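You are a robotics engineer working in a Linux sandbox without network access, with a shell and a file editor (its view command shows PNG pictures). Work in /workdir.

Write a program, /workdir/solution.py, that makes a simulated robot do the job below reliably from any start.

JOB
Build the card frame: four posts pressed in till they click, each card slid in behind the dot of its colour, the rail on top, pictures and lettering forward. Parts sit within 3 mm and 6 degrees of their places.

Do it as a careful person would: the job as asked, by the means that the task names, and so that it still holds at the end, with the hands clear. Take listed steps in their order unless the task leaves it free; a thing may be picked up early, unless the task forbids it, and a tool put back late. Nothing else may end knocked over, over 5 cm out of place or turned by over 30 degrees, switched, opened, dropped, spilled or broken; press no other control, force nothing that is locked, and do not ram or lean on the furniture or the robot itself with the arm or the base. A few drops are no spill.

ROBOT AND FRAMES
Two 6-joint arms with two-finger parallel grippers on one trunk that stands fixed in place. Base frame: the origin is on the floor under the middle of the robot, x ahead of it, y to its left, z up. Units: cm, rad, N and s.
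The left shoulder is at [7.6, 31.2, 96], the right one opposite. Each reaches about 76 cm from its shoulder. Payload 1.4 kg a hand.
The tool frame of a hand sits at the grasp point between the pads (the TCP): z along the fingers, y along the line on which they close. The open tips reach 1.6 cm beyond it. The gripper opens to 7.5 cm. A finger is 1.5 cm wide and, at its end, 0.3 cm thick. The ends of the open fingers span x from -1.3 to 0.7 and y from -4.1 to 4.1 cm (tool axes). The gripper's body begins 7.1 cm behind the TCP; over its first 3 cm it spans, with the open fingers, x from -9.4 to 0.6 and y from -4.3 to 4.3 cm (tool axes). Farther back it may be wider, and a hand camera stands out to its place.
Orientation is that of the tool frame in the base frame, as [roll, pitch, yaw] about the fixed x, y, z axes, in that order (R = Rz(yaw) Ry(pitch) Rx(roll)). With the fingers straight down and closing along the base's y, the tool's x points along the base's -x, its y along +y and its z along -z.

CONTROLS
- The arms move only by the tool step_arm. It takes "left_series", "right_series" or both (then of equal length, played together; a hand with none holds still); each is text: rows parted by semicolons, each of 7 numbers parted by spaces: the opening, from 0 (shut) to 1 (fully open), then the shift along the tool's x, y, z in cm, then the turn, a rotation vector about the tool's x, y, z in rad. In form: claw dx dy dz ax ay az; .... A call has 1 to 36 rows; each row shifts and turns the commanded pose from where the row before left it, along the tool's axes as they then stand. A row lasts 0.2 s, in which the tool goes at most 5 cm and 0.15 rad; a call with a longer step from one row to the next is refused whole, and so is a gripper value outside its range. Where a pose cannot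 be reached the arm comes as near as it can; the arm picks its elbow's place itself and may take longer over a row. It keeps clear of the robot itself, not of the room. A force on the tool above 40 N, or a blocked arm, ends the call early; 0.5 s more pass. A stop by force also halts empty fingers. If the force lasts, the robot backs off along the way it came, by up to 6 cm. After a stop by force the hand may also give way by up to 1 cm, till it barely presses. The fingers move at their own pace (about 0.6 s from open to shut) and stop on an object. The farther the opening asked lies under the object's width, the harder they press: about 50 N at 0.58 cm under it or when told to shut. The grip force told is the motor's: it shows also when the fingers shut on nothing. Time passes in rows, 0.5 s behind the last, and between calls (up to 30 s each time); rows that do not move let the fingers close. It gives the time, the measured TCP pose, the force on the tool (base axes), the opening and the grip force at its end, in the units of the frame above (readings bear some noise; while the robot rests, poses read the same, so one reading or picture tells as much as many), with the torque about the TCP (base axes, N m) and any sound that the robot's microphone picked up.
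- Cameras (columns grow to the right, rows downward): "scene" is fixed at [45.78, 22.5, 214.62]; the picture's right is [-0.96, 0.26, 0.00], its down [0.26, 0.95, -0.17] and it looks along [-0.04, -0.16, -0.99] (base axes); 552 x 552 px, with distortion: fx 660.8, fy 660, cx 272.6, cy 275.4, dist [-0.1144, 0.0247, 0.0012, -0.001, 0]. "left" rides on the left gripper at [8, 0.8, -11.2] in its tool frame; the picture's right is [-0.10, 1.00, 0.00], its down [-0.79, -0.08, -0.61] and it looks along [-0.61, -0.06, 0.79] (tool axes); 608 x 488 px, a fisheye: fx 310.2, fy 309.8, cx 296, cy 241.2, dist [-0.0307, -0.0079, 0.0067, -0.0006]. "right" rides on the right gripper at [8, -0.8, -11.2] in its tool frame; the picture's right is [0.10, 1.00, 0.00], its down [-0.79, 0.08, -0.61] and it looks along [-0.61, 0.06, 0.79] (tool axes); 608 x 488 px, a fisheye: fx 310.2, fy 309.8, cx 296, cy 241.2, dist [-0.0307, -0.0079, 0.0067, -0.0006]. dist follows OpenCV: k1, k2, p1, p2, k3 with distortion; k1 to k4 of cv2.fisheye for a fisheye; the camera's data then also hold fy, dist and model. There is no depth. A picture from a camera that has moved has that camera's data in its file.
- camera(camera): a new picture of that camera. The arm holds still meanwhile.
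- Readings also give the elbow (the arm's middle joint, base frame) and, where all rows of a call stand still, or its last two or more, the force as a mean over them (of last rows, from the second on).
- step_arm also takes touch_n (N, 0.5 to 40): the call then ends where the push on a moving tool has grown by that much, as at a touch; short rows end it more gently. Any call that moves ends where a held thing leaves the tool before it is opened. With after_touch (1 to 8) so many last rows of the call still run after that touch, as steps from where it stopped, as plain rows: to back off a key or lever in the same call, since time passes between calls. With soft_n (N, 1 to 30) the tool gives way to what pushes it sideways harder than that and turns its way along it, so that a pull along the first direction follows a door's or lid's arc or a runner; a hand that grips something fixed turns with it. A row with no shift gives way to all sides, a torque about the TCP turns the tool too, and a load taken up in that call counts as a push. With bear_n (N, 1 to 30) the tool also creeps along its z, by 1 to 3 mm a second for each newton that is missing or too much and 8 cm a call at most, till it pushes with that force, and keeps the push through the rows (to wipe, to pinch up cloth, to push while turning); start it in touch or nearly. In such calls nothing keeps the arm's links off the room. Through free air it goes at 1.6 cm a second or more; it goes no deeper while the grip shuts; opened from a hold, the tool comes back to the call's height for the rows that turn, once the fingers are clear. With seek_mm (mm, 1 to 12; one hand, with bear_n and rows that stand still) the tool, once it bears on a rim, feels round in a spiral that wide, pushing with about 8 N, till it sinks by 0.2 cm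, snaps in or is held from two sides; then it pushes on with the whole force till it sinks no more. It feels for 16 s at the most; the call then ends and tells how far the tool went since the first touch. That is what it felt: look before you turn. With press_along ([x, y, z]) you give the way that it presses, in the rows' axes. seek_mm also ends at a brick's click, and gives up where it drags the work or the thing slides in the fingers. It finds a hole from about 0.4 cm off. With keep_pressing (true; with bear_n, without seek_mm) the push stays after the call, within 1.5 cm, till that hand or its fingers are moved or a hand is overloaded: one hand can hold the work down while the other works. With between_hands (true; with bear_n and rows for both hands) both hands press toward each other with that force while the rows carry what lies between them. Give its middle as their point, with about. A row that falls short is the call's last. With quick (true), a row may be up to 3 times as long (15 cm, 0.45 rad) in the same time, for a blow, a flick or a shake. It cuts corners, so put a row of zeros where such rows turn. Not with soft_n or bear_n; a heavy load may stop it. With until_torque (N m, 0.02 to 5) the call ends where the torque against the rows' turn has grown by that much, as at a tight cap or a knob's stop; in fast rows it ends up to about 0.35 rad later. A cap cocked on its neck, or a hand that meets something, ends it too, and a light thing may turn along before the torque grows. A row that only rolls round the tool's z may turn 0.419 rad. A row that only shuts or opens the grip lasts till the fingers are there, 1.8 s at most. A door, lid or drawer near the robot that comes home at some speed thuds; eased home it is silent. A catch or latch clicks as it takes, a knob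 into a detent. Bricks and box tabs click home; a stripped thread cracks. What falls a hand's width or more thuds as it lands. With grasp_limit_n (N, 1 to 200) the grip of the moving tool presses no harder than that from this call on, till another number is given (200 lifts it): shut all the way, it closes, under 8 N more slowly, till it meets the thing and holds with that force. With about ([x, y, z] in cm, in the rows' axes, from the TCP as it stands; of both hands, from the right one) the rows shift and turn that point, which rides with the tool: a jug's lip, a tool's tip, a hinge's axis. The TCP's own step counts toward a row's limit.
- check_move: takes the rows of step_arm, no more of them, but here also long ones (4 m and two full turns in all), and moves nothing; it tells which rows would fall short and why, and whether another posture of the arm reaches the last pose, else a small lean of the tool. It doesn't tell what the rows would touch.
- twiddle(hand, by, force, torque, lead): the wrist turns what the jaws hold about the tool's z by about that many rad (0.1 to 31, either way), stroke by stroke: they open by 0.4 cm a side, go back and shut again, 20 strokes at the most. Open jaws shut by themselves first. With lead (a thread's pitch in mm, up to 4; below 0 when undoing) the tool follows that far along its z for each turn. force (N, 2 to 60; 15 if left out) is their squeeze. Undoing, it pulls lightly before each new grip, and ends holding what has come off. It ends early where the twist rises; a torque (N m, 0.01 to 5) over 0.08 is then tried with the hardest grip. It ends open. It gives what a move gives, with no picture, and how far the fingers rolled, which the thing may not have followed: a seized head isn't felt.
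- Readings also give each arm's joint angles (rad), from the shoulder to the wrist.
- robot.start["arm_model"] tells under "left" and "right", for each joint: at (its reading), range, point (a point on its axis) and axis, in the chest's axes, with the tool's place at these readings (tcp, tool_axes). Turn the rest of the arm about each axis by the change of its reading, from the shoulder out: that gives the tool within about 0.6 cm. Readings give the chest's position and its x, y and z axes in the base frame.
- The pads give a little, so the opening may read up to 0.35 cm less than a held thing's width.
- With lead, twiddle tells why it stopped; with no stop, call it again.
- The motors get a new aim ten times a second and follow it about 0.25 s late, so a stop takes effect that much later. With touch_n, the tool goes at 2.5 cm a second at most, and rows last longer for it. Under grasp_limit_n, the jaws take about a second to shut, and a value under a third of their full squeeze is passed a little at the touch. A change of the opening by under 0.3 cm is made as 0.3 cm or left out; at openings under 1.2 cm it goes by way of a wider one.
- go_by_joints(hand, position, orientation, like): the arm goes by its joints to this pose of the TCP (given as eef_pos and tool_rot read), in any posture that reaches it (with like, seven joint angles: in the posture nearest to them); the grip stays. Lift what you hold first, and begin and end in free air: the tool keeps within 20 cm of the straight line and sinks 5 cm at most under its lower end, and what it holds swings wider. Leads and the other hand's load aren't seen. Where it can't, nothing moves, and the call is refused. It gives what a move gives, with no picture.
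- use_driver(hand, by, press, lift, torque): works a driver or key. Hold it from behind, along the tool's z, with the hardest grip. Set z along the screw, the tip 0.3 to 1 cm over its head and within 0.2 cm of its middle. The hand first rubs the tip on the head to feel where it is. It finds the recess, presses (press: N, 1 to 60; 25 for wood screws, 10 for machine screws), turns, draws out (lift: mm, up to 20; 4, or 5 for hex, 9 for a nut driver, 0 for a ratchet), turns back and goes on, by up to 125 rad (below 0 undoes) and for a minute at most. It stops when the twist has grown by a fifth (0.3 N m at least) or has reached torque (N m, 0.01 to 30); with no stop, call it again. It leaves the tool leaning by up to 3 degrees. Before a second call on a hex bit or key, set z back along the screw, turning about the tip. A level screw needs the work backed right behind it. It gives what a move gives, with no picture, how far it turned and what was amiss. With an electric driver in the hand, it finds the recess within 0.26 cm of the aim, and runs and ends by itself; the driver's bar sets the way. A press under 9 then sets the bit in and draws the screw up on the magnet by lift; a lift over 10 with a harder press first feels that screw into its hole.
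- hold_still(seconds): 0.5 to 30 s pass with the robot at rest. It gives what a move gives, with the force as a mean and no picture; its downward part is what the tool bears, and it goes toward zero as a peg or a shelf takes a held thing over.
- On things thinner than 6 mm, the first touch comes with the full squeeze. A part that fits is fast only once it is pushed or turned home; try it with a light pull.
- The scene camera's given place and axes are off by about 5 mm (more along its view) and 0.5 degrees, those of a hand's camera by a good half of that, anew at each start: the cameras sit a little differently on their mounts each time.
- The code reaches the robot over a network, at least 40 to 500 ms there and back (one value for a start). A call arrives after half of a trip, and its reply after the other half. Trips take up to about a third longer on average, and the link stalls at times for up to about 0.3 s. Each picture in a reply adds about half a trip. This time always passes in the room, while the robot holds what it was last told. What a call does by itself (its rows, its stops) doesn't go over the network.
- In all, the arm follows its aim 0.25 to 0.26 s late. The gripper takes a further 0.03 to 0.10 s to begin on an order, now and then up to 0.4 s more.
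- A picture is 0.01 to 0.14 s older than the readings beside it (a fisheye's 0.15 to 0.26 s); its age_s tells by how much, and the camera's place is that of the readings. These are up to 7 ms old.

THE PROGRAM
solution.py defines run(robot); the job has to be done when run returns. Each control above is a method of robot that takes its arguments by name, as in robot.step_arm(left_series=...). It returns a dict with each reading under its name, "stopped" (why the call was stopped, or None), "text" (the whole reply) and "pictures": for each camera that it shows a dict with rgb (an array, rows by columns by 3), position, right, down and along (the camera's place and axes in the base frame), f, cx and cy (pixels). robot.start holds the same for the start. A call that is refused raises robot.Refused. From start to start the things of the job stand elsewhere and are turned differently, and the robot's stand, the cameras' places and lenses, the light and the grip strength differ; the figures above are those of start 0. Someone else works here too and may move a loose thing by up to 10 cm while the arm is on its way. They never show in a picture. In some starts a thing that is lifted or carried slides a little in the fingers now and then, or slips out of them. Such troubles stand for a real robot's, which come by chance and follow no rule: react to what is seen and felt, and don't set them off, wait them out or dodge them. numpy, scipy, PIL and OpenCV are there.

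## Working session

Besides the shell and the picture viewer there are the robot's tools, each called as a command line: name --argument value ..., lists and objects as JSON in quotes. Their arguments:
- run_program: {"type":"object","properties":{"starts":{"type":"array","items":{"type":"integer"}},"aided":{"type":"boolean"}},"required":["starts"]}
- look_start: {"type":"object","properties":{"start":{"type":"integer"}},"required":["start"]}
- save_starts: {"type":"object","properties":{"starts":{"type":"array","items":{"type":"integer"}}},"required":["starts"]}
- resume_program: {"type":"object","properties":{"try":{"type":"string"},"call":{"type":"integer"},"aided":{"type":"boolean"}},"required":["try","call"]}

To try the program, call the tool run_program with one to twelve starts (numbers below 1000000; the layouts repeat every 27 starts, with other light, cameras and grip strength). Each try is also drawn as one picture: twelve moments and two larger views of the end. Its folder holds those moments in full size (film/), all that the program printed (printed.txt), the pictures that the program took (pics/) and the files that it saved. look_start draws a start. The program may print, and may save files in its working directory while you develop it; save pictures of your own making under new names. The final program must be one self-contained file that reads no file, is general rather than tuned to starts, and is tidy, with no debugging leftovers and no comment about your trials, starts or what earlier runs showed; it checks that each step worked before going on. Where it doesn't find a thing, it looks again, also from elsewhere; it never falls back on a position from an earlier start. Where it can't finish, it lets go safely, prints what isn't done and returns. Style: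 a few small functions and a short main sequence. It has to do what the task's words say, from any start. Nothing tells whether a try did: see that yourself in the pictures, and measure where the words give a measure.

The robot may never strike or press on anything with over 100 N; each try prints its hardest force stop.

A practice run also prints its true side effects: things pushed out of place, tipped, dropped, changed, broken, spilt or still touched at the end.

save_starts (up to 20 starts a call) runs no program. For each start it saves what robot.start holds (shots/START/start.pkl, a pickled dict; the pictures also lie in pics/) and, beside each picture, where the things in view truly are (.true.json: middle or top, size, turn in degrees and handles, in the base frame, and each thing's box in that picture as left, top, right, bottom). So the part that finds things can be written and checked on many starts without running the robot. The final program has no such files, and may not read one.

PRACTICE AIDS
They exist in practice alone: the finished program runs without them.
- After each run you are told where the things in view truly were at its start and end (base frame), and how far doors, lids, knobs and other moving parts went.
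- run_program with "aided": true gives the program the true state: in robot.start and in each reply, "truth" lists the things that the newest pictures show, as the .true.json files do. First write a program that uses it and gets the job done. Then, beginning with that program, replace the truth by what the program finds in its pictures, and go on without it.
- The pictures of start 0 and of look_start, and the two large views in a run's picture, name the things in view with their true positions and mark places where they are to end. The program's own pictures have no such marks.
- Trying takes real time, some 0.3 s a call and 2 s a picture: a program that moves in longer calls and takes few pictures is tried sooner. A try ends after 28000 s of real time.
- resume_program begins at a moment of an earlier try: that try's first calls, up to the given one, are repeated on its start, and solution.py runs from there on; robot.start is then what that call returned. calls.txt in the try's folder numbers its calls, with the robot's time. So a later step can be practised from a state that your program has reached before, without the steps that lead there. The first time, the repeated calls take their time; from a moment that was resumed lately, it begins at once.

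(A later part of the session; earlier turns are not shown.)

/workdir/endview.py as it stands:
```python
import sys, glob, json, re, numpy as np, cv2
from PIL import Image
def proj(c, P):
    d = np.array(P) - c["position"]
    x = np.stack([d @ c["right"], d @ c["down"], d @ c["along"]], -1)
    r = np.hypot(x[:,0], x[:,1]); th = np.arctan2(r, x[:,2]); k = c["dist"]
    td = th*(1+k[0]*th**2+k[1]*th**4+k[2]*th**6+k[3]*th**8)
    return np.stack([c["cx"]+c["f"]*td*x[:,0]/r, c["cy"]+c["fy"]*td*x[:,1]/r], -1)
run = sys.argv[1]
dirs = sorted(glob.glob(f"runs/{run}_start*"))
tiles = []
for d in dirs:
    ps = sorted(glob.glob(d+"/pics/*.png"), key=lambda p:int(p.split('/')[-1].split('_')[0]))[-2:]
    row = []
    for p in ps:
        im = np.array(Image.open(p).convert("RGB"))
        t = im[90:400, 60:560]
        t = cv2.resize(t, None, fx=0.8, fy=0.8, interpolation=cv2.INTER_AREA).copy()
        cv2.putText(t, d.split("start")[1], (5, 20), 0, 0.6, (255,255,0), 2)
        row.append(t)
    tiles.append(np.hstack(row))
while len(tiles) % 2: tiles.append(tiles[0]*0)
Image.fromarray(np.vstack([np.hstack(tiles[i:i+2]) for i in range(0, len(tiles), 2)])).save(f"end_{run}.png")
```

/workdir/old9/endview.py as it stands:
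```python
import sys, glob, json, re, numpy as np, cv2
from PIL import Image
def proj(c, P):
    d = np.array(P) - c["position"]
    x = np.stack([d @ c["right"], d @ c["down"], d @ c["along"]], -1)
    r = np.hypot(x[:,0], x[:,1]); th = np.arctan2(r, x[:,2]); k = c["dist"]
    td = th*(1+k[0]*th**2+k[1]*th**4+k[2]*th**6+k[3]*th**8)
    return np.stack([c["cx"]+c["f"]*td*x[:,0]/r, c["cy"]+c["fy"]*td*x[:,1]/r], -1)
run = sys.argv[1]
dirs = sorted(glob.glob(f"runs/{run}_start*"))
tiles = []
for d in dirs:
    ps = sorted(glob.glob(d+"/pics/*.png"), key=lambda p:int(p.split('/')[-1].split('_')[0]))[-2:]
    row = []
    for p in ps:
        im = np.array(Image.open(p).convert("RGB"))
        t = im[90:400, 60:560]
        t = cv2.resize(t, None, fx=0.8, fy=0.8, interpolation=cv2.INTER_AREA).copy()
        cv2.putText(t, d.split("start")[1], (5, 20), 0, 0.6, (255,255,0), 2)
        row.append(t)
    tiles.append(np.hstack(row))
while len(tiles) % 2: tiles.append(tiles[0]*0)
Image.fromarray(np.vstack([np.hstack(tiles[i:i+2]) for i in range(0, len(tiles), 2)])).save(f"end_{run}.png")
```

run_program --starts '[548,549,550,551,552,553,554,555,556,557,558,559]'

```text
start 548: the program ran to its end; ended at 592 s after 336 calls; force stops 1, the hardest at 40 N; side effects: none; picture: runs/057_start548/film.png
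truly, at the start (base frame, cm): frame base middle [45.5, 1.0, 76.1], turned -92.0 degrees; prize card middle [50.4, -25.5, 81.1], turned -101.0 degrees; prize card middle [45.0, -22.0, 81.1], turned -101.0 degrees; prize card middle [38.6, -23.1, 81.1], turned -101.0 degrees; frame rail middle [34.4, 4.1, 75.8], turned -96.0 degrees; grooved post middle [36.8, 29.7, 82.4], turned -69.0 degrees; grooved post middle [46.2, 33.2, 82.4], turned -69.0 degrees; grooved post middle [38.8, 24.4, 82.4], turned -69.0 degrees; grooved post middle [48.2, 28.0, 82.4], turned -69.0 degrees; post holder middle [42.5, 28.8, 76.1], turned -69.0 degrees; card holder middle [44.7, -23.1, 76.3], turned -101.0 degrees; cased trading card middle [61.0, 22.5, 75.3], turned -90.0 degrees; colored pencil middle [64.0, 11.4, 83.3], turned 0.0 degrees; cased trading card middle [61.0, 31.0, 75.3], turned -91.0 degrees; block battery middle [58.5, -13.5, 75.8], turned -90.0 degrees; colored pencil middle [66.5, 7.1, 83.3], turned 0.0 degrees
truly, at the end (base frame, cm): frame base middle [33.1, 2.7, 76.1], turned -91.0 degrees; prize card middle [33.3, 11.0, 82.3], turned -91.0 degrees; prize card middle [33.1, 2.7, 82.3], turned -91.0 degrees; prize card middle [32.9, -5.7, 82.3], turned -91.0 degrees; frame rail middle [33.1, 2.6, 88.5], turned -91.0 degrees; grooved post middle [33.2, 6.9, 82.5], turned -91.0 degrees; grooved post middle [32.8, -9.9, 82.5], turned -91.0 degrees; grooved post middle [33.4, 15.3, 82.5], turned -91.0 degrees; grooved post middle [33.0, -1.5, 82.5], turned -91.0 degrees; post holder middle [42.5, 28.8, 76.1], turned -69.0 degrees; card holder middle [44.7, -23.1, 76.3], turned -101.0 degrees; quarter coin middle [59.3, -47.0, 75.5], turned -174.0 degrees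; nickel coin middle [59.3, -50.6, 75.5], turned -3.0 degrees; quarter coin middle [59.3, -43.4, 75.5], turned 4.0 degrees; plastic drawer tag middle [57.0, -31.0, 75.3], turned -90.0 degrees; coin dish middle [61.5, -47.0, 75.7], turned -90.0 degrees
truly, parts that move: battery tester test button slides from 0 (shut) to 3 (open) mm: -0 at the start, -0 to -0 on the way, -0 at the end; tag printer clear button slides from 0 (shut) to 3 (open) mm: -0 at the start, -0 to -0 on the way, -0 at the end; paint mixer run button slides from 0 (shut) to 3 (open) mm: -0 at the start, -0 to -0 on the way, -0 at the end; mixer cup turns from 0 (shut) to 360 (open) degrees: 0 at the start, 0 to 0 on the way, 0 at the end; tag printer print button slides from 0 (shut) to 3 (open) mm: -0 at the start, -0 to -0 on the way, -0 at the end; tag printer o button slides from 0 (shut) to 3 (open) mm: -0 at the start, -0 to -0 on the way, -0 at the end; tag printer m button slides from 0 (shut) to 3 (open) mm: -0 at the start, -0 to -0 on the way, -0 at the end; tag printer r button slides from 0 (shut) to 3 (open) mm: -0 at the start, -0 to -0 on the way, -0 at the end
Setback: the left arm was stopped (stopped in row 7 (left hand): the held thing left the tool; the commanded pose is now the measured one)
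Setback: the left arm was stopped (stopped in row 6 (left hand): the held thing left the tool; the commanded pose is now the measured one)
Setback: the left arm was stopped (stopped in row 1 (left hand): the force on the tool passed its limit at 40 N (the readings are from after the stop); the commanded pose is now the measured one)

start 549: the program ran to its end; ended at 739 s after 370 calls; force stops 0; side effects: none; picture: runs/057_start549/film.png
truly, at the start (base frame, cm): frame base middle [56.4, -2.5, 76.1], turned -85.0 degrees; prize card middle [60.1, -27.5, 81.1], turned -85.0 degrees; prize card middle [53.9, -25.6, 81.1], turned -85.0 degrees; prize card middle [48.1, -28.5, 81.1], turned -85.0 degrees; frame rail middle [45.7, -3.1, 75.8], turned -102.0 degrees; grooved post middle [43.9, 25.3, 82.4], turned -95.0 degrees; grooved post middle [53.9, 24.4, 82.4], turned -95.0 degrees; grooved post middle [43.4, 19.7, 82.4], turned -95.0 degrees; grooved post middle [53.3, 18.8, 82.4], turned -95.0 degrees; card holder middle [54.0, -26.8, 76.3], turned -85.0 degrees; post holder middle [48.6, 22.0, 76.1], turned -95.0 degrees; block battery middle [68.5, -18.5, 75.8], turned -90.0 degrees
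truly, at the end (base frame, cm): frame base middle [43.3, -4.6, 76.1], turned -92.0 degrees; prize card middle [43.7, 3.8, 82.3], turned -92.0 degrees; prize card middle [43.4, -4.7, 82.3], turned -93.0 degrees; prize card middle [43.0, -13.0, 82.3], turned -92.0 degrees; frame rail middle [43.3, -4.6, 88.5], turned -92.0 degrees; grooved post middle [43.5, -0.4, 82.5], turned -92.0 degrees; grooved post middle [43.1, -8.8, 82.5], turned -92.0 degrees; grooved post middle [43.9, 8.0, 82.5], turned -93.0 degrees; grooved post middle [42.8, -17.2, 82.5], turned -92.0 degrees; card holder middle [52.1, -29.2, 76.3], turned -108.0 degrees; post holder middle [48.6, 22.0, 76.1], turned -95.0 degrees
truly, parts that move: battery tester test button slides from 0 (shut) to 3 (open) mm: -0 at the start, -0 to -0 on the way, -0 at the end; paint mixer run button slides from 0 (shut) to 3 (open) mm: -0 at the start, -0 to -0 on the way, -0 at the end; tag printer clear button slides from 0 (shut) to 3 (open) mm: -0 at the start, -0 to -0 on the way, -0 at the end; tag printer print button slides from 0 (shut) to 3 (open) mm: -0 at the start, -0 to -0 on the way, -0 at the end; tag printer o button slides from 0 (shut) to 3 (open) mm: -0 at the start, -0 to -0 on the way, -0 at the end; tag printer r button slides from 0 (shut) to 3 (open) mm: -0 at the start, -0 to -0 on the way, -0 at the end; tag printer m button slides from 0 (shut) to 3 (open) mm: -0 at the start, -0 to -0 on the way, -0 at the end

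start 550: the program ran to its end; ended at 544 s after 277 calls; force stops 0; side effects: none; picture: runs/057_start550/film.png
truly, at the start (base frame, cm): frame base middle [47.6, 8.6, 76.1], turned -92.0 degrees; prize card middle [46.8, -20.4, 81.1], turned -82.0 degrees; prize card middle [40.5, -18.8, 81.1], turned -82.0 degrees; prize card middle [34.9, -22.0, 81.1], turned -82.0 degrees; frame rail middle [39.5, 9.9, 75.8], turned -94.0 degrees; grooved post middle [36.5, 36.8, 82.4], turned -77.0 degrees; grooved post middle [46.2, 39.1, 82.4], turned -77.0 degrees; grooved post middle [37.8, 31.3, 82.4], turned -77.0 degrees; grooved post middle [47.5, 33.6, 82.4], turned -77.0 degrees; card holder middle [40.7, -20.0, 76.3], turned -82.0 degrees; post holder middle [42.0, 35.2, 76.1], turned -77.0 degrees; quarter coin middle [59.3, -38.4, 75.5], turned 4.0 degrees; quarter coin middle [59.3, -42.0, 75.5], turned -174.0 degrees; nickel coin middle [59.3, -45.6, 75.5], turned -3.0 degrees; plastic drawer tag middle [57.0, -26.0, 75.3], turned -90.0 degrees; coin dish middle [61.5, -42.0, 75.7], turned -90.0 degrees
truly, at the end (base frame, cm): frame base middle [34.4, 3.0, 76.1], turned -92.0 degrees; prize card middle [34.7, 11.3, 82.3], turned -92.0 degrees; prize card middle [34.4, 2.9, 82.3], turned -92.0 degrees; prize card middle [34.1, -5.5, 82.3], turned -92.0 degrees; frame rail middle [34.4, 2.9, 88.5], turned -92.0 degrees; grooved post middle [34.0, -9.6, 82.5], turned -92.0 degrees; grooved post middle [34.8, 15.6, 82.5], turned -92.0 degrees; grooved post middle [34.3, -1.2, 82.5], turned -92.0 degrees; grooved post middle [34.6, 7.2, 82.5], turned -91.0 degrees; post holder middle [42.0, 35.2, 76.1], turned -77.0 degrees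; card holder middle [40.7, -20.0, 76.3], turned -82.0 degrees; nickel coin middle [59.3, -45.6, 75.5], turned -3.0 degrees; quarter coin middle [59.3, -42.0, 75.5], turned -174.0 degrees
truly, parts that move: battery tester test button slides from 0 (shut) to 3 (open) mm: -0 at the start, -0 to -0 on the way, -0 at the end; tag printer clear button slides from 0 (shut) to 3 (open) mm: -0 at the start, -0 to -0 on the way, -0 at the end; paint mixer run button slides from 0 (shut) to 3 (open) mm: -0 at the start, -0 to -0 on the way, -0 at the end; mixer cup turns from 0 (shut) to 360 (open) degrees: 0 at the start, 0 to 0 on the way, 0 at the end; tag printer print button slides from 0 (shut) to 3 (open) mm: -0 at the start, -0 to -0 on the way, -0 at the end; tag printer r button slides from 0 (shut) to 3 (open) mm: -0 at the start, -0 to -0 on the way, -0 at the end; tag printer o button slides from 0 (shut) to 3 (open) mm: -0 at the start, -0 to -0 on the way, -0 at the end

start 551: the program ran to its end; ended at 504 s after 299 calls; force stops 0; side effects: none; picture: runs/057_start551/film.png
truly, at the start (base frame, cm): frame base middle [49.0, -14.8, 76.1], turned -93.0 degrees; prize card middle [48.0, -41.2, 81.1], turned -96.0 degrees; prize card middle [42.2, -38.2, 81.1], turned -96.0 degrees; prize card middle [36.0, -39.9, 81.1], turned -96.0 degrees; frame rail middle [41.0, -12.2, 75.8], turned -93.0 degrees; grooved post middle [38.1, 13.8, 82.4], turned -64.0 degrees; grooved post middle [47.1, 18.1, 82.4], turned -64.0 degrees; grooved post middle [40.5, 8.8, 82.4], turned -64.0 degrees; grooved post middle [49.5, 13.1, 82.4], turned -64.0 degrees; card holder middle [42.1, -39.4, 76.3], turned -96.0 degrees; block battery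 middle [58.5, -28.5, 75.8], turned -90.0 degrees; plastic drawer tag middle [57.0, -38.0, 75.3], turned -90.0 degrees; battery tester test button middle [62.7, -19.0, 77.8], slid to -0.0 (shut 0.0, open 0.3); block battery middle [63.5, -28.5, 75.8], turned -90.0 degrees; tag printer clear button middle [62.4, -38.2, 78.8], slid to -0.0 (shut 0.0, open 0.3); post holder middle [43.8, 13.5, 76.1], turned -64.0 degrees
truly, at the end (base frame, cm): frame base middle [47.4, -16.2, 76.1], turned -93.0 degrees; prize card middle [47.9, -7.9, 82.3], turned -93.0 degrees; prize card middle [47.4, -16.2, 82.3], turned -93.0 degrees; prize card middle [46.9, -24.5, 82.3], turned -93.0 degrees; frame rail middle [47.4, -16.2, 88.5], turned -93.0 degrees; grooved post middle [47.2, -20.4, 82.5], turned -93.0 degrees; grooved post middle [48.1, -3.6, 82.5], turned -93.0 degrees; grooved post middle [47.6, -12.0, 82.5], turned -93.0 degrees; grooved post middle [46.7, -28.7, 82.5], turned -93.0 degrees; card holder middle [42.1, -39.4, 76.3], turned -96.0 degrees; plastic drawer tag middle [57.0, -46.0, 75.3], turned -90.0 degrees; plastic drawer tag middle [57.0, -38.0, 75.3], turned -90.0 degrees; tag printer print button middle [62.4, -49.8, 78.8], slid to -0.0 (shut 0.0, open 0.3)
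truly, parts that move: battery tester test button slides from 0 (shut) to 3 (open) mm: -0 at the start, -0 to -0 on the way, -0 at the end; tag printer clear button slides from 0 (shut) to 3 (open) mm: -0 at the start, -0 to -0 on the way, -0 at the end; tag printer print button slides from 0 (shut) to 3 (open) mm: -0 at the start, -0 to -0 on the way, -0 at the end; card scanner scan button slides from 0 (shut) to 3 (open) mm: -0 at the start, -0 to -0 on the way, -0 at the end; tag printer m button slides from 0 (shut) to 3 (open) mm: -0 at the start, -0 to -0 on the way, -0 at the end; tag printer o button slides from 0 (shut) to 3 (open) mm: -0 at the start, -0 to -0 on the way, -0 at the end; tag printer r button slides from 0 (shut) to 3 (open) mm: -0 at the start, -0 to -0 on the way, -0 at the end
Setback: the rail is not where it was

start 552: the program ran to its end; ended at 656 s after 370 calls; force stops 0; side effects: none; picture: runs/057_start552/film.png
truly, at the start (base frame, cm): frame base middle [50.8, 0.5, 76.1], turned 96.0 degrees; prize card middle [53.5, -25.6, 81.1], turned -86.0 degrees; prize card middle [47.3, -23.5, 81.1], turned -86.0 degrees; prize card middle [41.5, -26.3, 81.1], turned -86.0 degrees; frame rail middle [39.1, -1.1, 75.8], turned -82.0 degrees; grooved post middle [40.5, 33.4, 82.4], turned -101.0 degrees; grooved post middle [50.3, 31.5, 82.4], turned -101.0 degrees; grooved post middle [39.4, 27.9, 82.4], turned -101.0 degrees; grooved post middle [49.2, 26.0, 82.4], turned -101.0 degrees; card holder middle [47.4, -24.7, 76.3], turned -86.0 degrees; post holder middle [44.9, 29.7, 76.1], turned -101.0 degrees; quarter coin middle [64.3, -43.4, 75.5], turned 4.0 degrees; quarter coin middle [64.3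, -47.0, 75.5], turned -174.0 degrees; plastic drawer tag middle [62.0, -31.0, 75.3], turned -90.0 degrees; nickel coin middle [64.3, -50.6, 75.5], turned -3.0 degrees; coin dish middle [66.5, -47.0, 75.7], turned -90.0 degrees
truly, at the end (base frame, cm): frame base middle [37.5, -1.8, 76.1], turned 89.0 degrees; prize card middle [37.3, -10.1, 82.3], turned 89.0 degrees; prize card middle [37.6, -1.7, 82.3], turned 89.0 degrees; prize card middle [37.7, 6.6, 82.3], turned 89.0 degrees; frame rail middle [37.5, -1.8, 88.5], turned 89.0 degrees; grooved post middle [37.6, 2.4, 82.5], turned -91.0 degrees; grooved post middle [37.4, -6.0, 82.5], turned -91.0 degrees; grooved post middle [37.8, 10.8, 82.5], turned 89.0 degrees; grooved post middle [37.3, -14.4, 82.5], turned 89.0 degrees; post holder middle [44.9, 29.7, 76.1], turned -101.0 degrees; card holder middle [47.4, -24.7, 76.3], turned -86.0 degrees
truly, parts that move: tag printer clear button slides from 0 (shut) to 3 (open) mm: -0 at the start, -0 to -0 on the way, -0 at the end; battery tester test button slides from 0 (shut) to 3 (open) mm: -0 at the start, -0 to -0 on the way, -0 at the end; paint mixer run button slides from 0 (shut) to 3 (open) mm: -0 at the start, -0 to -0 on the way, -0 at the end; mixer cup turns from 0 (shut) to 360 (open) degrees: 0 at the start, 0 to 0 on the way, 0 at the end; tag printer print button slides from 0 (shut) to 3 (open) mm: -0 at the start, -0 to -0 on the way, -0 at the end; tag printer o button slides from 0 (shut) to 3 (open) mm: -0 at the start, -0 to -0 on the way, -0 at the end; tag printer r button slides from 0 (shut) to 3 (open) mm: -0 at the start, -0 to -0 on the way, -0 at the end; tag printer m button slides from 0 (shut) to 3 (open) mm: -0 at the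 start, -0 to -0 on the way, -0 at the end

start 553: the program ran to its end; ended at 457 s after 272 calls; force stops 0; side effects: none; picture: runs/057_start553/film.png
truly, at the start (base frame, cm): frame base middle [47.6, -8.4, 76.1], turned -91.0 degrees; prize card middle [49.5, -39.4, 81.1], turned -97.0 degrees; prize card middle [43.9, -36.2, 81.1], turned -97.0 degrees; prize card middle [37.7, -37.8, 81.1], turned -97.0 degrees; frame rail middle [33.2, -9.3, 75.8], turned -96.0 degrees; grooved post middle [35.5, 19.7, 82.4], turned -98.0 degrees; grooved post middle [45.4, 18.3, 82.4], turned -98.0 degrees; grooved post middle [34.7, 14.2, 82.4], turned -98.0 degrees; grooved post middle [44.6, 12.8, 82.4], turned -98.0 degrees; post holder middle [40.1, 16.2, 76.1], turned -98.0 degrees; card holder middle [43.8, -37.4, 76.3], turned -97.0 degrees; block battery middle [58.5, -23.5, 75.8], turned -90.0 degrees; plastic drawer tag middle [57.0, -33.0, 75.3], turned -90.0 degrees; tag printer clear button middle [62.4, -33.2, 78.8], slid to -0.0 (shut 0.0, open 0.3); battery tester test button middle [62.7, -14.0, 77.8], slid to -0.0 (shut 0.0, open 0.3); colored pencil middle [64.0, 1.4, 83.3], turned 0.0 degrees
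truly, at the end (base frame, cm): frame base middle [43.0, -8.8, 76.1], turned -107.0 degrees; prize card middle [45.5, -0.9, 82.3], turned -107.0 degrees; prize card middle [43.0, -8.9, 82.3], turned -107.0 degrees; prize card middle [40.5, -16.8, 82.3], turned -107.0 degrees; frame rail middle [43.0, -8.8, 88.5], turned -107.0 degrees; grooved post middle [44.2, -4.8, 82.5], turned -107.0 degrees; grooved post middle [39.2, -20.8, 82.5], turned -107.0 degrees; grooved post middle [41.7, -12.8, 82.5], turned -107.0 degrees; grooved post middle [46.8, 3.2, 82.5], turned -107.0 degrees; card holder middle [43.7, -37.4, 76.3], turned -97.0 degrees; plastic drawer tag middle [57.0, -41.0, 75.3], turned -90.0 degrees; post holder middle [40.0, 16.2, 76.1], turned -98.0 degrees; quarter coin middle [59.3, -53.4, 75.5], turned 4.0 degrees; tag printer print button middle [62.4, -44.8, 78.8], slid to -0.0 (shut 0.0, open 0.3); plastic drawer tag middle [57.0, -33.0, 75.3], turned -90.0 degrees; quarter coin middle [59.3, -57.0, 75.5], turned -174.0 degrees
truly, parts that move: tag printer clear button slides from 0 (shut) to 3 (open) mm: -0 at the start, -0 to -0 on the way, -0 at the end; battery tester test button slides from 0 (shut) to 3 (open) mm: -0 at the start, -0 to -0 on the way, -0 at the end; tag printer print button slides from 0 (shut) to 3 (open) mm: -0 at the start, -0 to -0 on the way, -0 at the end; tag printer m button slides from 0 (shut) to 3 (open) mm: -0 at the start, -0 to -0 on the way, -0 at the end; tag printer r button slides from 0 (shut) to 3 (open) mm: -0 at the start, -0 to -0 on the way, -0 at the end; tag printer s button slides from 0 (shut) to 3 (open) mm: -0 at the start, -0 to -0 on the way, -0 at the end; tag printer o button slides from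 0 (shut) to 3 (open) mm: -0 at the start, -0 to -0 on the way, -0 at the end

start 554: the program ran to its end; ended at 582 s after 327 calls; force stops 0; side effects: none; picture: runs/057_start554/film.png
truly, at the start (base frame, cm): frame base middle [52.5, 1.1, 76.1], turned -103.0 degrees; prize card middle [53.3, -27.3, 81.1], turned -87.0 degrees; prize card middle [47.2, -25.1, 81.1], turned -87.0 degrees; prize card middle [41.3, -27.8, 81.1], turned -87.0 degrees; frame rail middle [40.9, -0.1, 75.8], turned -87.0 degrees; grooved post middle [43.7, 33.5, 82.4], turned -109.0 degrees; grooved post middle [53.1, 30.2, 82.4], turned -109.0 degrees; grooved post middle [41.9, 28.2, 82.4], turned -109.0 degrees; grooved post middle [51.3, 24.9, 82.4], turned -109.0 degrees; post holder middle [47.5, 29.2, 76.1], turned -109.0 degrees; card holder middle [47.3, -26.3, 76.3], turned -87.0 degrees
truly, at the end (base frame, cm): frame base middle [42.3, -2.9, 76.1], turned -94.0 degrees; prize card middle [42.9, 5.6, 82.3], turned -93.0 degrees; prize card middle [42.4, -3.0, 82.3], turned -94.0 degrees; prize card middle [41.8, -11.3, 82.3], turned -94.0 degrees; frame rail middle [42.3, -2.9, 88.5], turned -94.0 degrees; grooved post middle [41.5, -15.5, 82.5], turned -93.0 degrees; grooved post middle [43.2, 9.7, 82.5], turned -94.0 degrees; grooved post middle [42.1, -7.1, 82.5], turned -93.0 degrees; grooved post middle [42.6, 1.3, 82.5], turned -94.0 degrees; card holder middle [46.4, -27.3, 76.3], turned -104.0 degrees; post holder middle [47.5, 29.2, 76.1], turned -109.0 degrees
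truly, parts that move: tag printer clear button slides from 0 (shut) to 3 (open) mm: -0 at the start, -0 to -0 on the way, -0 at the end; battery tester test button slides from 0 (shut) to 3 (open) mm: -0 at the start, -0 to -0 on the way, -0 at the end; heat press power switch turns from 0 (shut) to 50 (open) degrees: -0 at the start, -0 to -0 on the way, -0 at the end; tag printer print button slides from 0 (shut) to 3 (open) mm: -0 at the start, -0 to -0 on the way, -0 at the end; tag printer r button slides from 0 (shut) to 3 (open) mm: -0 at the start, -0 to -0 on the way, -0 at the end; tag printer s button slides from 0 (shut) to 3 (open) mm: -0 at the start, -0 to -0 on the way, -0 at the end; tag printer m button slides from 0 (shut) to 3 (open) mm: -0 at the start, -0 to -0 on the way, -0 at the end; paint mixer run button slides from 0 (shut) to 3 (open) mm: -0 at the start, -0 to -0 on the way, -0 at the end

start 555: the program ran to its end; ended at 685 s after 320 calls; force stops 0; side effects: none; picture: runs/057_start555/film.png
truly, at the start (base frame, cm): frame base middle [52.7, -3.9, 76.1], turned -80.0 degrees; prize card middle [52.9, -28.9, 81.1], turned -65.0 degrees; prize card middle [46.5, -29.3, 81.1], turned -65.0 degrees; prize card middle [42.0, -34.0, 81.1], turned -65.0 degrees; frame rail middle [39.8, -1.5, 75.8], turned -82.0 degrees; grooved post middle [42.0, 29.1, 82.4], turned -112.0 degrees; grooved post middle [51.3, 25.3, 82.4], turned -112.0 degrees; grooved post middle [39.9, 23.9, 82.4], turned -112.0 degrees; grooved post middle [49.1, 20.1, 82.4], turned -112.0 degrees; card holder middle [47.0, -30.4, 76.3], turned -65.0 degrees; post holder middle [45.6, 24.6, 76.1], turned -112.0 degrees; block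 battery middle [63.5, -18.5, 75.8], turned -90.0 degrees; plastic drawer tag middle [62.0, -28.0, 75.3], turned -90.0 degrees; battery tester test button middle [67.7, -9.0, 77.8], slid to -0.0 (shut 0.0, open 0.3); tag printer clear button middle [67.4, -28.2, 78.8], slid to -0.0 (shut 0.0, open 0.3); block battery middle [68.5, -18.5, 75.8], turned -90.0 degrees
truly, at the end (base frame, cm): frame base middle [39.3, -8.3, 76.1], turned -87.0 degrees; prize card middle [38.9, 0.1, 82.3], turned -87.0 degrees; prize card middle [39.3, -8.3, 82.3], turned -87.0 degrees; prize card middle [39.8, -16.6, 82.3], turned -87.0 degrees; frame rail middle [39.3, -8.3, 88.5], turned -87.0 degrees; grooved post middle [40.0, -20.9, 82.5], turned -86.0 degrees; grooved post middle [39.5, -12.5, 82.5], turned 93.0 degrees; grooved post middle [39.1, -4.1, 82.5], turned -87.0 degrees; grooved post middle [38.6, 4.3, 82.5], turned 93.0 degrees; card holder middle [44.0, -31.4, 76.3], turned -89.0 degrees; post holder middle [45.6, 24.6, 76.1], turned -112.0 degrees
truly, parts that move: battery tester test button slides from 0 (shut) to 3 (open) mm: -0 at the start, -0 to -0 on the way, -0 at the end; tag printer clear button slides from 0 (shut) to 3 (open) mm: -0 at the start, -0 to -0 on the way, -0 at the end; paint mixer run button slides from 0 (shut) to 3 (open) mm: -0 at the start, -0 to -0 on the way, -0 at the end; tag printer print button slides from 0 (shut) to 3 (open) mm: -0 at the start, -0 to -0 on the way, -0 at the end; tag printer o button slides from 0 (shut) to 3 (open) mm: -0 at the start, -0 to -0 on the way, -0 at the end; tag printer r button slides from 0 (shut) to 3 (open) mm: -0 at the start, -0 to -0 on the way, -0 at the end; tag printer s button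 slides from 0 (shut) to 3 (open) mm: -0 at the start, -0 to -0 on the way, -0 at the end

start 556: the program ran to its end; ended at 523 s after 309 calls; force stops 0; side effects: none; picture: runs/057_start556/film.png
truly, at the start (base frame, cm): frame base middle [51.9, 2.5, 76.1], turned 104.0 degrees; prize card middle [55.8, -26.4, 81.1], turned -86.0 degrees; prize card middle [49.7, -24.4, 81.1], turned -86.0 degrees; prize card middle [43.8, -27.2, 81.1], turned -86.0 degrees; frame rail middle [38.6, -0.7, 75.8], turned -83.0 degrees; grooved post middle [43.4, 30.0, 82.4], turned -72.0 degrees; grooved post middle [52.8, 33.1, 82.4], turned -72.0 degrees; grooved post middle [45.1, 24.7, 82.4], turned -72.0 degrees; grooved post middle [54.6, 27.8, 82.4], turned -72.0 degrees; card holder middle [49.7, -25.6, 76.3], turned -86.0 degrees; post holder middle [49.0, 28.9, 76.1], turned -72.0 degrees; quarter coin middle [64.3, -43.4, 75.5], turned 4.0 degrees; plastic drawer tag middle [62.0, -31.0, 75.3], turned -90.0 degrees; quarter coin middle [64.3, -47.0, 75.5], turned -174.0 degrees; nickel coin middle [64.3, -50.6, 75.5], turned -3.0 degrees; tag printer print button middle [67.4, -34.8, 78.8], slid to -0.0 (shut 0.0, open 0.3)
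truly, at the end (base frame, cm): frame base middle [38.0, -2.0, 76.1], turned 88.0 degrees; prize card middle [37.7, -10.4, 82.3], turned 88.0 degrees; prize card middle [38.0, -1.9, 82.3], turned 88.0 degrees; prize card middle [38.2, 6.3, 82.3], turned 88.0 degrees; frame rail middle [37.9, -2.1, 88.5], turned 88.0 degrees; grooved post middle [38.3, 10.6, 82.5], turned -92.0 degrees; grooved post middle [37.8, -6.2, 82.5], turned -92.0 degrees; grooved post middle [38.1, 2.2, 82.5], turned -91.0 degrees; grooved post middle [37.6, -14.6, 82.5], turned -92.0 degrees; card holder middle [47.2, -26.1, 76.3], turned -62.0 degrees; post holder middle [49.0, 28.9, 76.1], turned -72.0 degrees
truly, parts that move: tag printer print button slides from 0 (shut) to 3 (open) mm: -0 at the start, -0 to -0 on the way, -0 at the end; tag printer clear button slides from 0 (shut) to 3 (open) mm: -0 at the start, -0 to -0 on the way, -0 at the end; battery tester test button slides from 0 (shut) to 3 (open) mm: -0 at the start, -0 to -0 on the way, -0 at the end; paint mixer run button slides from 0 (shut) to 3 (open) mm: -0 at the start, -0 to -0 on the way, -0 at the end; mixer cup turns from 0 (shut) to 360 (open) degrees: 0 at the start, 0 to 0 on the way, 0 at the end; card scanner scan button slides from 0 (shut) to 3 (open) mm: -0 at the start, -0 to -0 on the way, -0 at the end; tag printer r button slides from 0 (shut) to 3 (open) mm: -0 at the start, -0 to -0 on the way, -0 at the end; tag printer s button slides from 0 (shut) to 3 (open) mm: -0 at the start, -0 to -0 on the way, -0 at the end

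start 557: the program ran to its end; ended at 549 s after 304 calls; force stops 0; side effects: none; picture: runs/057_start557/film.png
truly, at the start (base frame, cm): frame base middle [49.3, -9.8, 76.1], turned -90.0 degrees; prize card middle [48.0, -34.5, 81.1], turned -88.0 degrees; prize card middle [42.0, -32.3, 81.1], turned -88.0 degrees; prize card middle [36.0, -34.9, 81.1], turned -88.0 degrees; frame rail middle [37.9, -3.3, 75.8], turned -78.0 degrees; grooved post middle [32.9, 22.2, 82.4], turned -89.0 degrees; grooved post middle [42.9, 22.4, 82.4], turned -89.0 degrees; grooved post middle [33.0, 16.6, 82.4], turned -89.0 degrees; grooved post middle [43.0, 16.8, 82.4], turned -89.0 degrees; post holder middle [38.0, 19.5, 76.1], turned -89.0 degrees; card holder middle [42.0, -33.5, 76.3], turned -88.0 degrees; block battery middle [58.5, -23.5, 75.8], turned -90.0 degrees; plastic drawer tag middle [57.0, -33.0, 75.3], turned -90.0 degrees; battery tester test button middle [62.7, -14.0, 77.8], slid to -0.0 (shut 0.0, open 0.3); colored pencil middle [64.0, 1.4, 83.3], turned 0.0 degrees; cased trading card middle [61.0, 12.5, 75.3], turned -90.0 degrees
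truly, at the end (base frame, cm): frame base middle [31.6, -3.8, 76.1], turned -91.0 degrees; prize card middle [31.9, 4.5, 82.3], turned -91.0 degrees; prize card middle [31.6, -3.7, 82.3], turned -91.0 degrees; prize card middle [31.4, -12.3, 82.3], turned -91.0 degrees; frame rail middle [31.6, -3.8, 88.5], turned -91.0 degrees; grooved post middle [31.3, -16.4, 82.5], turned -92.0 degrees; grooved post middle [31.7, 0.4, 82.5], turned -92.0 degrees; grooved post middle [31.5, -8.0, 82.5], turned -91.0 degrees; grooved post middle [31.9, 8.8, 82.5], turned -91.0 degrees; card holder middle [42.0, -33.5, 76.3], turned -88.0 degrees; post holder middle [38.0, 19.5, 76.1], turned -89.0 degrees; plastic drawer tag middle [57.0, -41.0, 75.3], turned -90.0 degrees; quarter coin middle [59.3, -53.4, 75.5], turned 4.0 degrees; tag printer print button middle [62.4, -44.8, 78.8], slid to -0.0 (shut 0.0, open 0.3); quarter coin middle [59.3, -57.0, 75.5], turned -174.0 degrees; transfer coaster middle [61.5, 48.0, 76.0], turned -3.0 degrees
truly, parts that move: battery tester test button slides from 0 (shut) to 3 (open) mm: -0 at the start, -0 to -0 on the way, -0 at the end; tag printer clear button slides from 0 (shut) to 3 (open) mm: -0 at the start, -0 to -0 on the way, -0 at the end; tag printer print button slides from 0 (shut) to 3 (open) mm: -0 at the start, -0 to -0 on the way, -0 at the end; paint mixer run button slides from 0 (shut) to 3 (open) mm: -0 at the start, -0 to -0 on the way, -0 at the end; heat press power switch turns from 0 (shut) to 50 (open) degrees: -0 at the start, -0 to -0 on the way, -0 at the end; tag printer o button slides from 0 (shut) to 3 (open) mm: -0 at the start, -0 to -0 on the way, -0 at the end; tag printer m button slides from 0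 (shut) to 3 (open) mm: -0 at the start, -0 to -0 on the way, -0 at the end; tag printer r button slides from 0 (shut) to 3 (open) mm: -0 at the start, -0 to -0 on the way, -0 at the end
Setback: the left arm was stopped (stopped in row 6 (left hand): the held thing left the tool; the commanded pose is now the measured one)

start 558: the program ran to its end; ended at 530 s after 303 calls; force stops 0; side effects: none; picture: runs/057_start558/film.png
truly, at the start (base frame, cm): frame base middle [44.9, 0.8, 76.1], turned -96.0 degrees; prize card middle [50.7, -27.4, 81.1], turned -94.0 degrees; prize card middle [44.9, -24.7, 81.1], turned -94.0 degrees; prize card middle [38.7, -26.7, 81.1], turned -94.0 degrees; frame rail middle [35.0, -0.5, 75.8], turned -88.0 degrees; grooved post middle [40.0, 29.4, 82.4], turned -81.0 degrees; grooved post middle [49.9, 31.0, 82.4], turned -81.0 degrees; grooved post middle [40.9, 23.9, 82.4], turned -81.0 degrees; grooved post middle [50.8, 25.5, 82.4], turned -81.0 degrees; card holder middle [44.8, -25.9, 76.3], turned -94.0 degrees; block battery middle [58.5, -13.5, 75.8], turned -90.0 degrees; plastic drawer tag middle [57.0, -23.0, 75.3], turned -90.0 degrees; post holder middle [45.4, 27.5, 76.1], turned -81.0 degrees; tag printer clear button middle [62.4, -23.2, 78.8], slid to -0.0 (shut 0.0, open 0.3); battery tester test button middle [62.7, -4.0, 77.8], slid to -0.0 (shut 0.0, open 0.3); plastic drawer tag middle [57.0, -31.0, 75.3], turned -90.0 degrees
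truly, at the end (base frame, cm): frame base middle [36.4, -1.5, 76.1], turned -94.0 degrees; prize card middle [37.0, 6.7, 82.3], turned -94.0 degrees; prize card middle [36.4, -1.5, 82.3], turned -94.0 degrees; prize card middle [35.8, -10.0, 82.3], turned -94.0 degrees; frame rail middle [36.3, -1.6, 88.5], turned -94.0 degrees; grooved post middle [36.7, 2.6, 82.5], turned -94.0 degrees; grooved post middle [36.1, -5.7, 82.5], turned -95.0 degrees; grooved post middle [37.4, 11.0, 82.5], turned -94.0 degrees; grooved post middle [35.4, -14.1, 82.5], turned -95.0 degrees; post holder middle [45.4, 27.5, 76.1], turned -81.0 degrees; card holder middle [44.8, -25.9, 76.3], turned -94.0 degrees; quarter coin middle [59.3, -47.0, 75.5], turned -174.0 degrees; nickel coin middle [59.3, -50.6, 75.5], turned -3.0 degrees; quarter coin middle [59.3, -43.4, 75.5], turned 4.0 degrees
truly, parts that move: tag printer clear button slides from 0 (shut) to 3 (open) mm: -0 at the start, -0 to -0 on the way, -0 at the end; battery tester test button slides from 0 (shut) to 3 (open) mm: -0 at the start, -0 to -0 on the way, -0 at the end; card scanner scan button slides from 0 (shut) to 3 (open) mm: -0 at the start, -0 to -0 on the way, -0 at the end; tag printer m button slides from 0 (shut) to 3 (open) mm: -0 at the start, -0 to -0 on the way, -0 at the end; paint mixer run button slides from 0 (shut) to 3 (open) mm: -0 at the start, -0 to -0 on the way, -0 at the end; mixer cup turns from 0 (shut) to 360 (open) degrees: 0 at the start, 0 to 0 on the way, 0 at the end; tag printer print button slides from 0 (shut) to 3 (open) mm: -0 at the start, -0 to -0 on the way, -0 at the end; tag printer r button slides from 0 (shut) to 3 (open) mm: -0 at the start, -0 to -0 on the way, -0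 at the end

start 559: the program ran to its end; ended at 591 s after 338 calls; force stops 0; side effects: none; picture: runs/057_start559/film.png
truly, at the start (base frame, cm): frame base middle [51.3, -4.3, 76.1], turned -91.0 degrees; prize card middle [54.6, -31.4, 81.1], turned -89.0 degrees; prize card middle [48.5, -29.1, 81.1], turned -89.0 degrees; prize card middle [42.6, -31.6, 81.1], turned -89.0 degrees; frame rail middle [43.4, 0.5, 75.8], turned -96.0 degrees; grooved post middle [44.8, 28.2, 82.4], turned -92.0 degrees; grooved post middle [54.8, 27.9, 82.4], turned -92.0 degrees; grooved post middle [44.7, 22.6, 82.4], turned -92.0 degrees; grooved post middle [54.6, 22.3, 82.4], turned -92.0 degrees; card holder middle [48.6, -30.3, 76.3], turned -89.0 degrees; post holder middle [49.7, 25.3, 76.1], turned -92.0 degrees; plastic drawer tag middle [62.0, -36.0, 75.3], turned -90.0 degrees; quarter coin middle [64.3, -48.4, 75.5], turned 4.0 degrees; quarter coin middle [64.3, -52.0, 75.5], turned -174.0 degrees; nickel coin middle [64.3, -55.6, 75.5], turned -3.0 degrees; tag printer print button middle [67.4, -39.8, 78.8], slid to -0.0 (shut 0.0, open 0.3)
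truly, at the end (base frame, cm): frame base middle [42.6, -6.8, 76.1], turned -89.0 degrees; prize card middle [42.5, 1.5, 82.3], turned -89.0 degrees; prize card middle [42.7, -6.9, 82.3], turned -89.0 degrees; prize card middle [42.7, -15.2, 82.3], turned -89.0 degrees; frame rail middle [42.7, -6.9, 88.5], turned -89.0 degrees; grooved post middle [42.7, -11.0, 82.5], turned -89.0 degrees; grooved post middle [42.8, -19.4, 82.5], turned -89.0 degrees; grooved post middle [42.5, 5.8, 82.5], turned -89.0 degrees; grooved post middle [42.6, -2.6, 82.5], turned -89.0 degrees; card holder middle [47.9, -30.9, 76.3], turned -100.0 degrees; post holder middle [49.7, 25.3, 76.1], turned -92.0 degrees
truly, parts that move: tag printer print button slides from 0 (shut) to 3 (open) mm: -0 at the start, -0 to -0 on the way, -0 at the end; battery tester test button slides from 0 (shut) to 3 (open) mm: -0 at the start, -0 to -0 on the way, -0 at the end; tag printer clear button slides from 0 (shut) to 3 (open) mm: -0 at the start, -0 to -0 on the way, -0 at the end; paint mixer run button slides from 0 (shut) to 3 (open) mm: -0 at the start, -0 to -0 on the way, -0 at the end; mixer cup turns from 0 (shut) to 360 (open) degrees: 0 at the start, 0 to 0 on the way, 0 at the end; card scanner scan button slides from 0 (shut) to 3 (open) mm: -0 at the start, -0 to -0 on the way, -0 at the end; tag printer r button slides from 0 (shut) to 3 (open) mm: -0 at the start, -0 to -0 on the way, -0 at the end; tag printer m button slides from 0 (shut) to 3 (open) mm: -0 at the start, -0 to -0 on the way, -0 at the end
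```

```bash
cd /workdir && python3 endview.py 057 && ls runs/057_start548 && for d in runs/057_start*; do echo $d; cat $d/printed.txt; done
```

```text
calls.txt
film
film.png
pics
printed.txt
solution.py
runs/057_start548
Setback: the left arm was stopped (stopped in row 7 (left hand): the held thing left the tool; the commanded pose is now the measured one)
Setback: the left arm was stopped (stopped in row 6 (left hand): the held thing left the tool; the commanded pose is now the measured one)
Setback: the left arm was stopped (stopped in row 1 (left hand): the force on the tool passed its limit at 40 N (the readings are from after the stop); the commanded pose is now the measured one)
runs/057_start549
runs/057_start550
runs/057_start551
Setback: the rail is not where it was
runs/057_start552
runs/057_start553
runs/057_start554
runs/057_start555
runs/057_start556
runs/057_start557
Setback: the left arm was stopped (stopped in row 6 (left hand): the held thing left the tool; the commanded pose is now the measured one)
runs/057_start558
runs/057_start559
```

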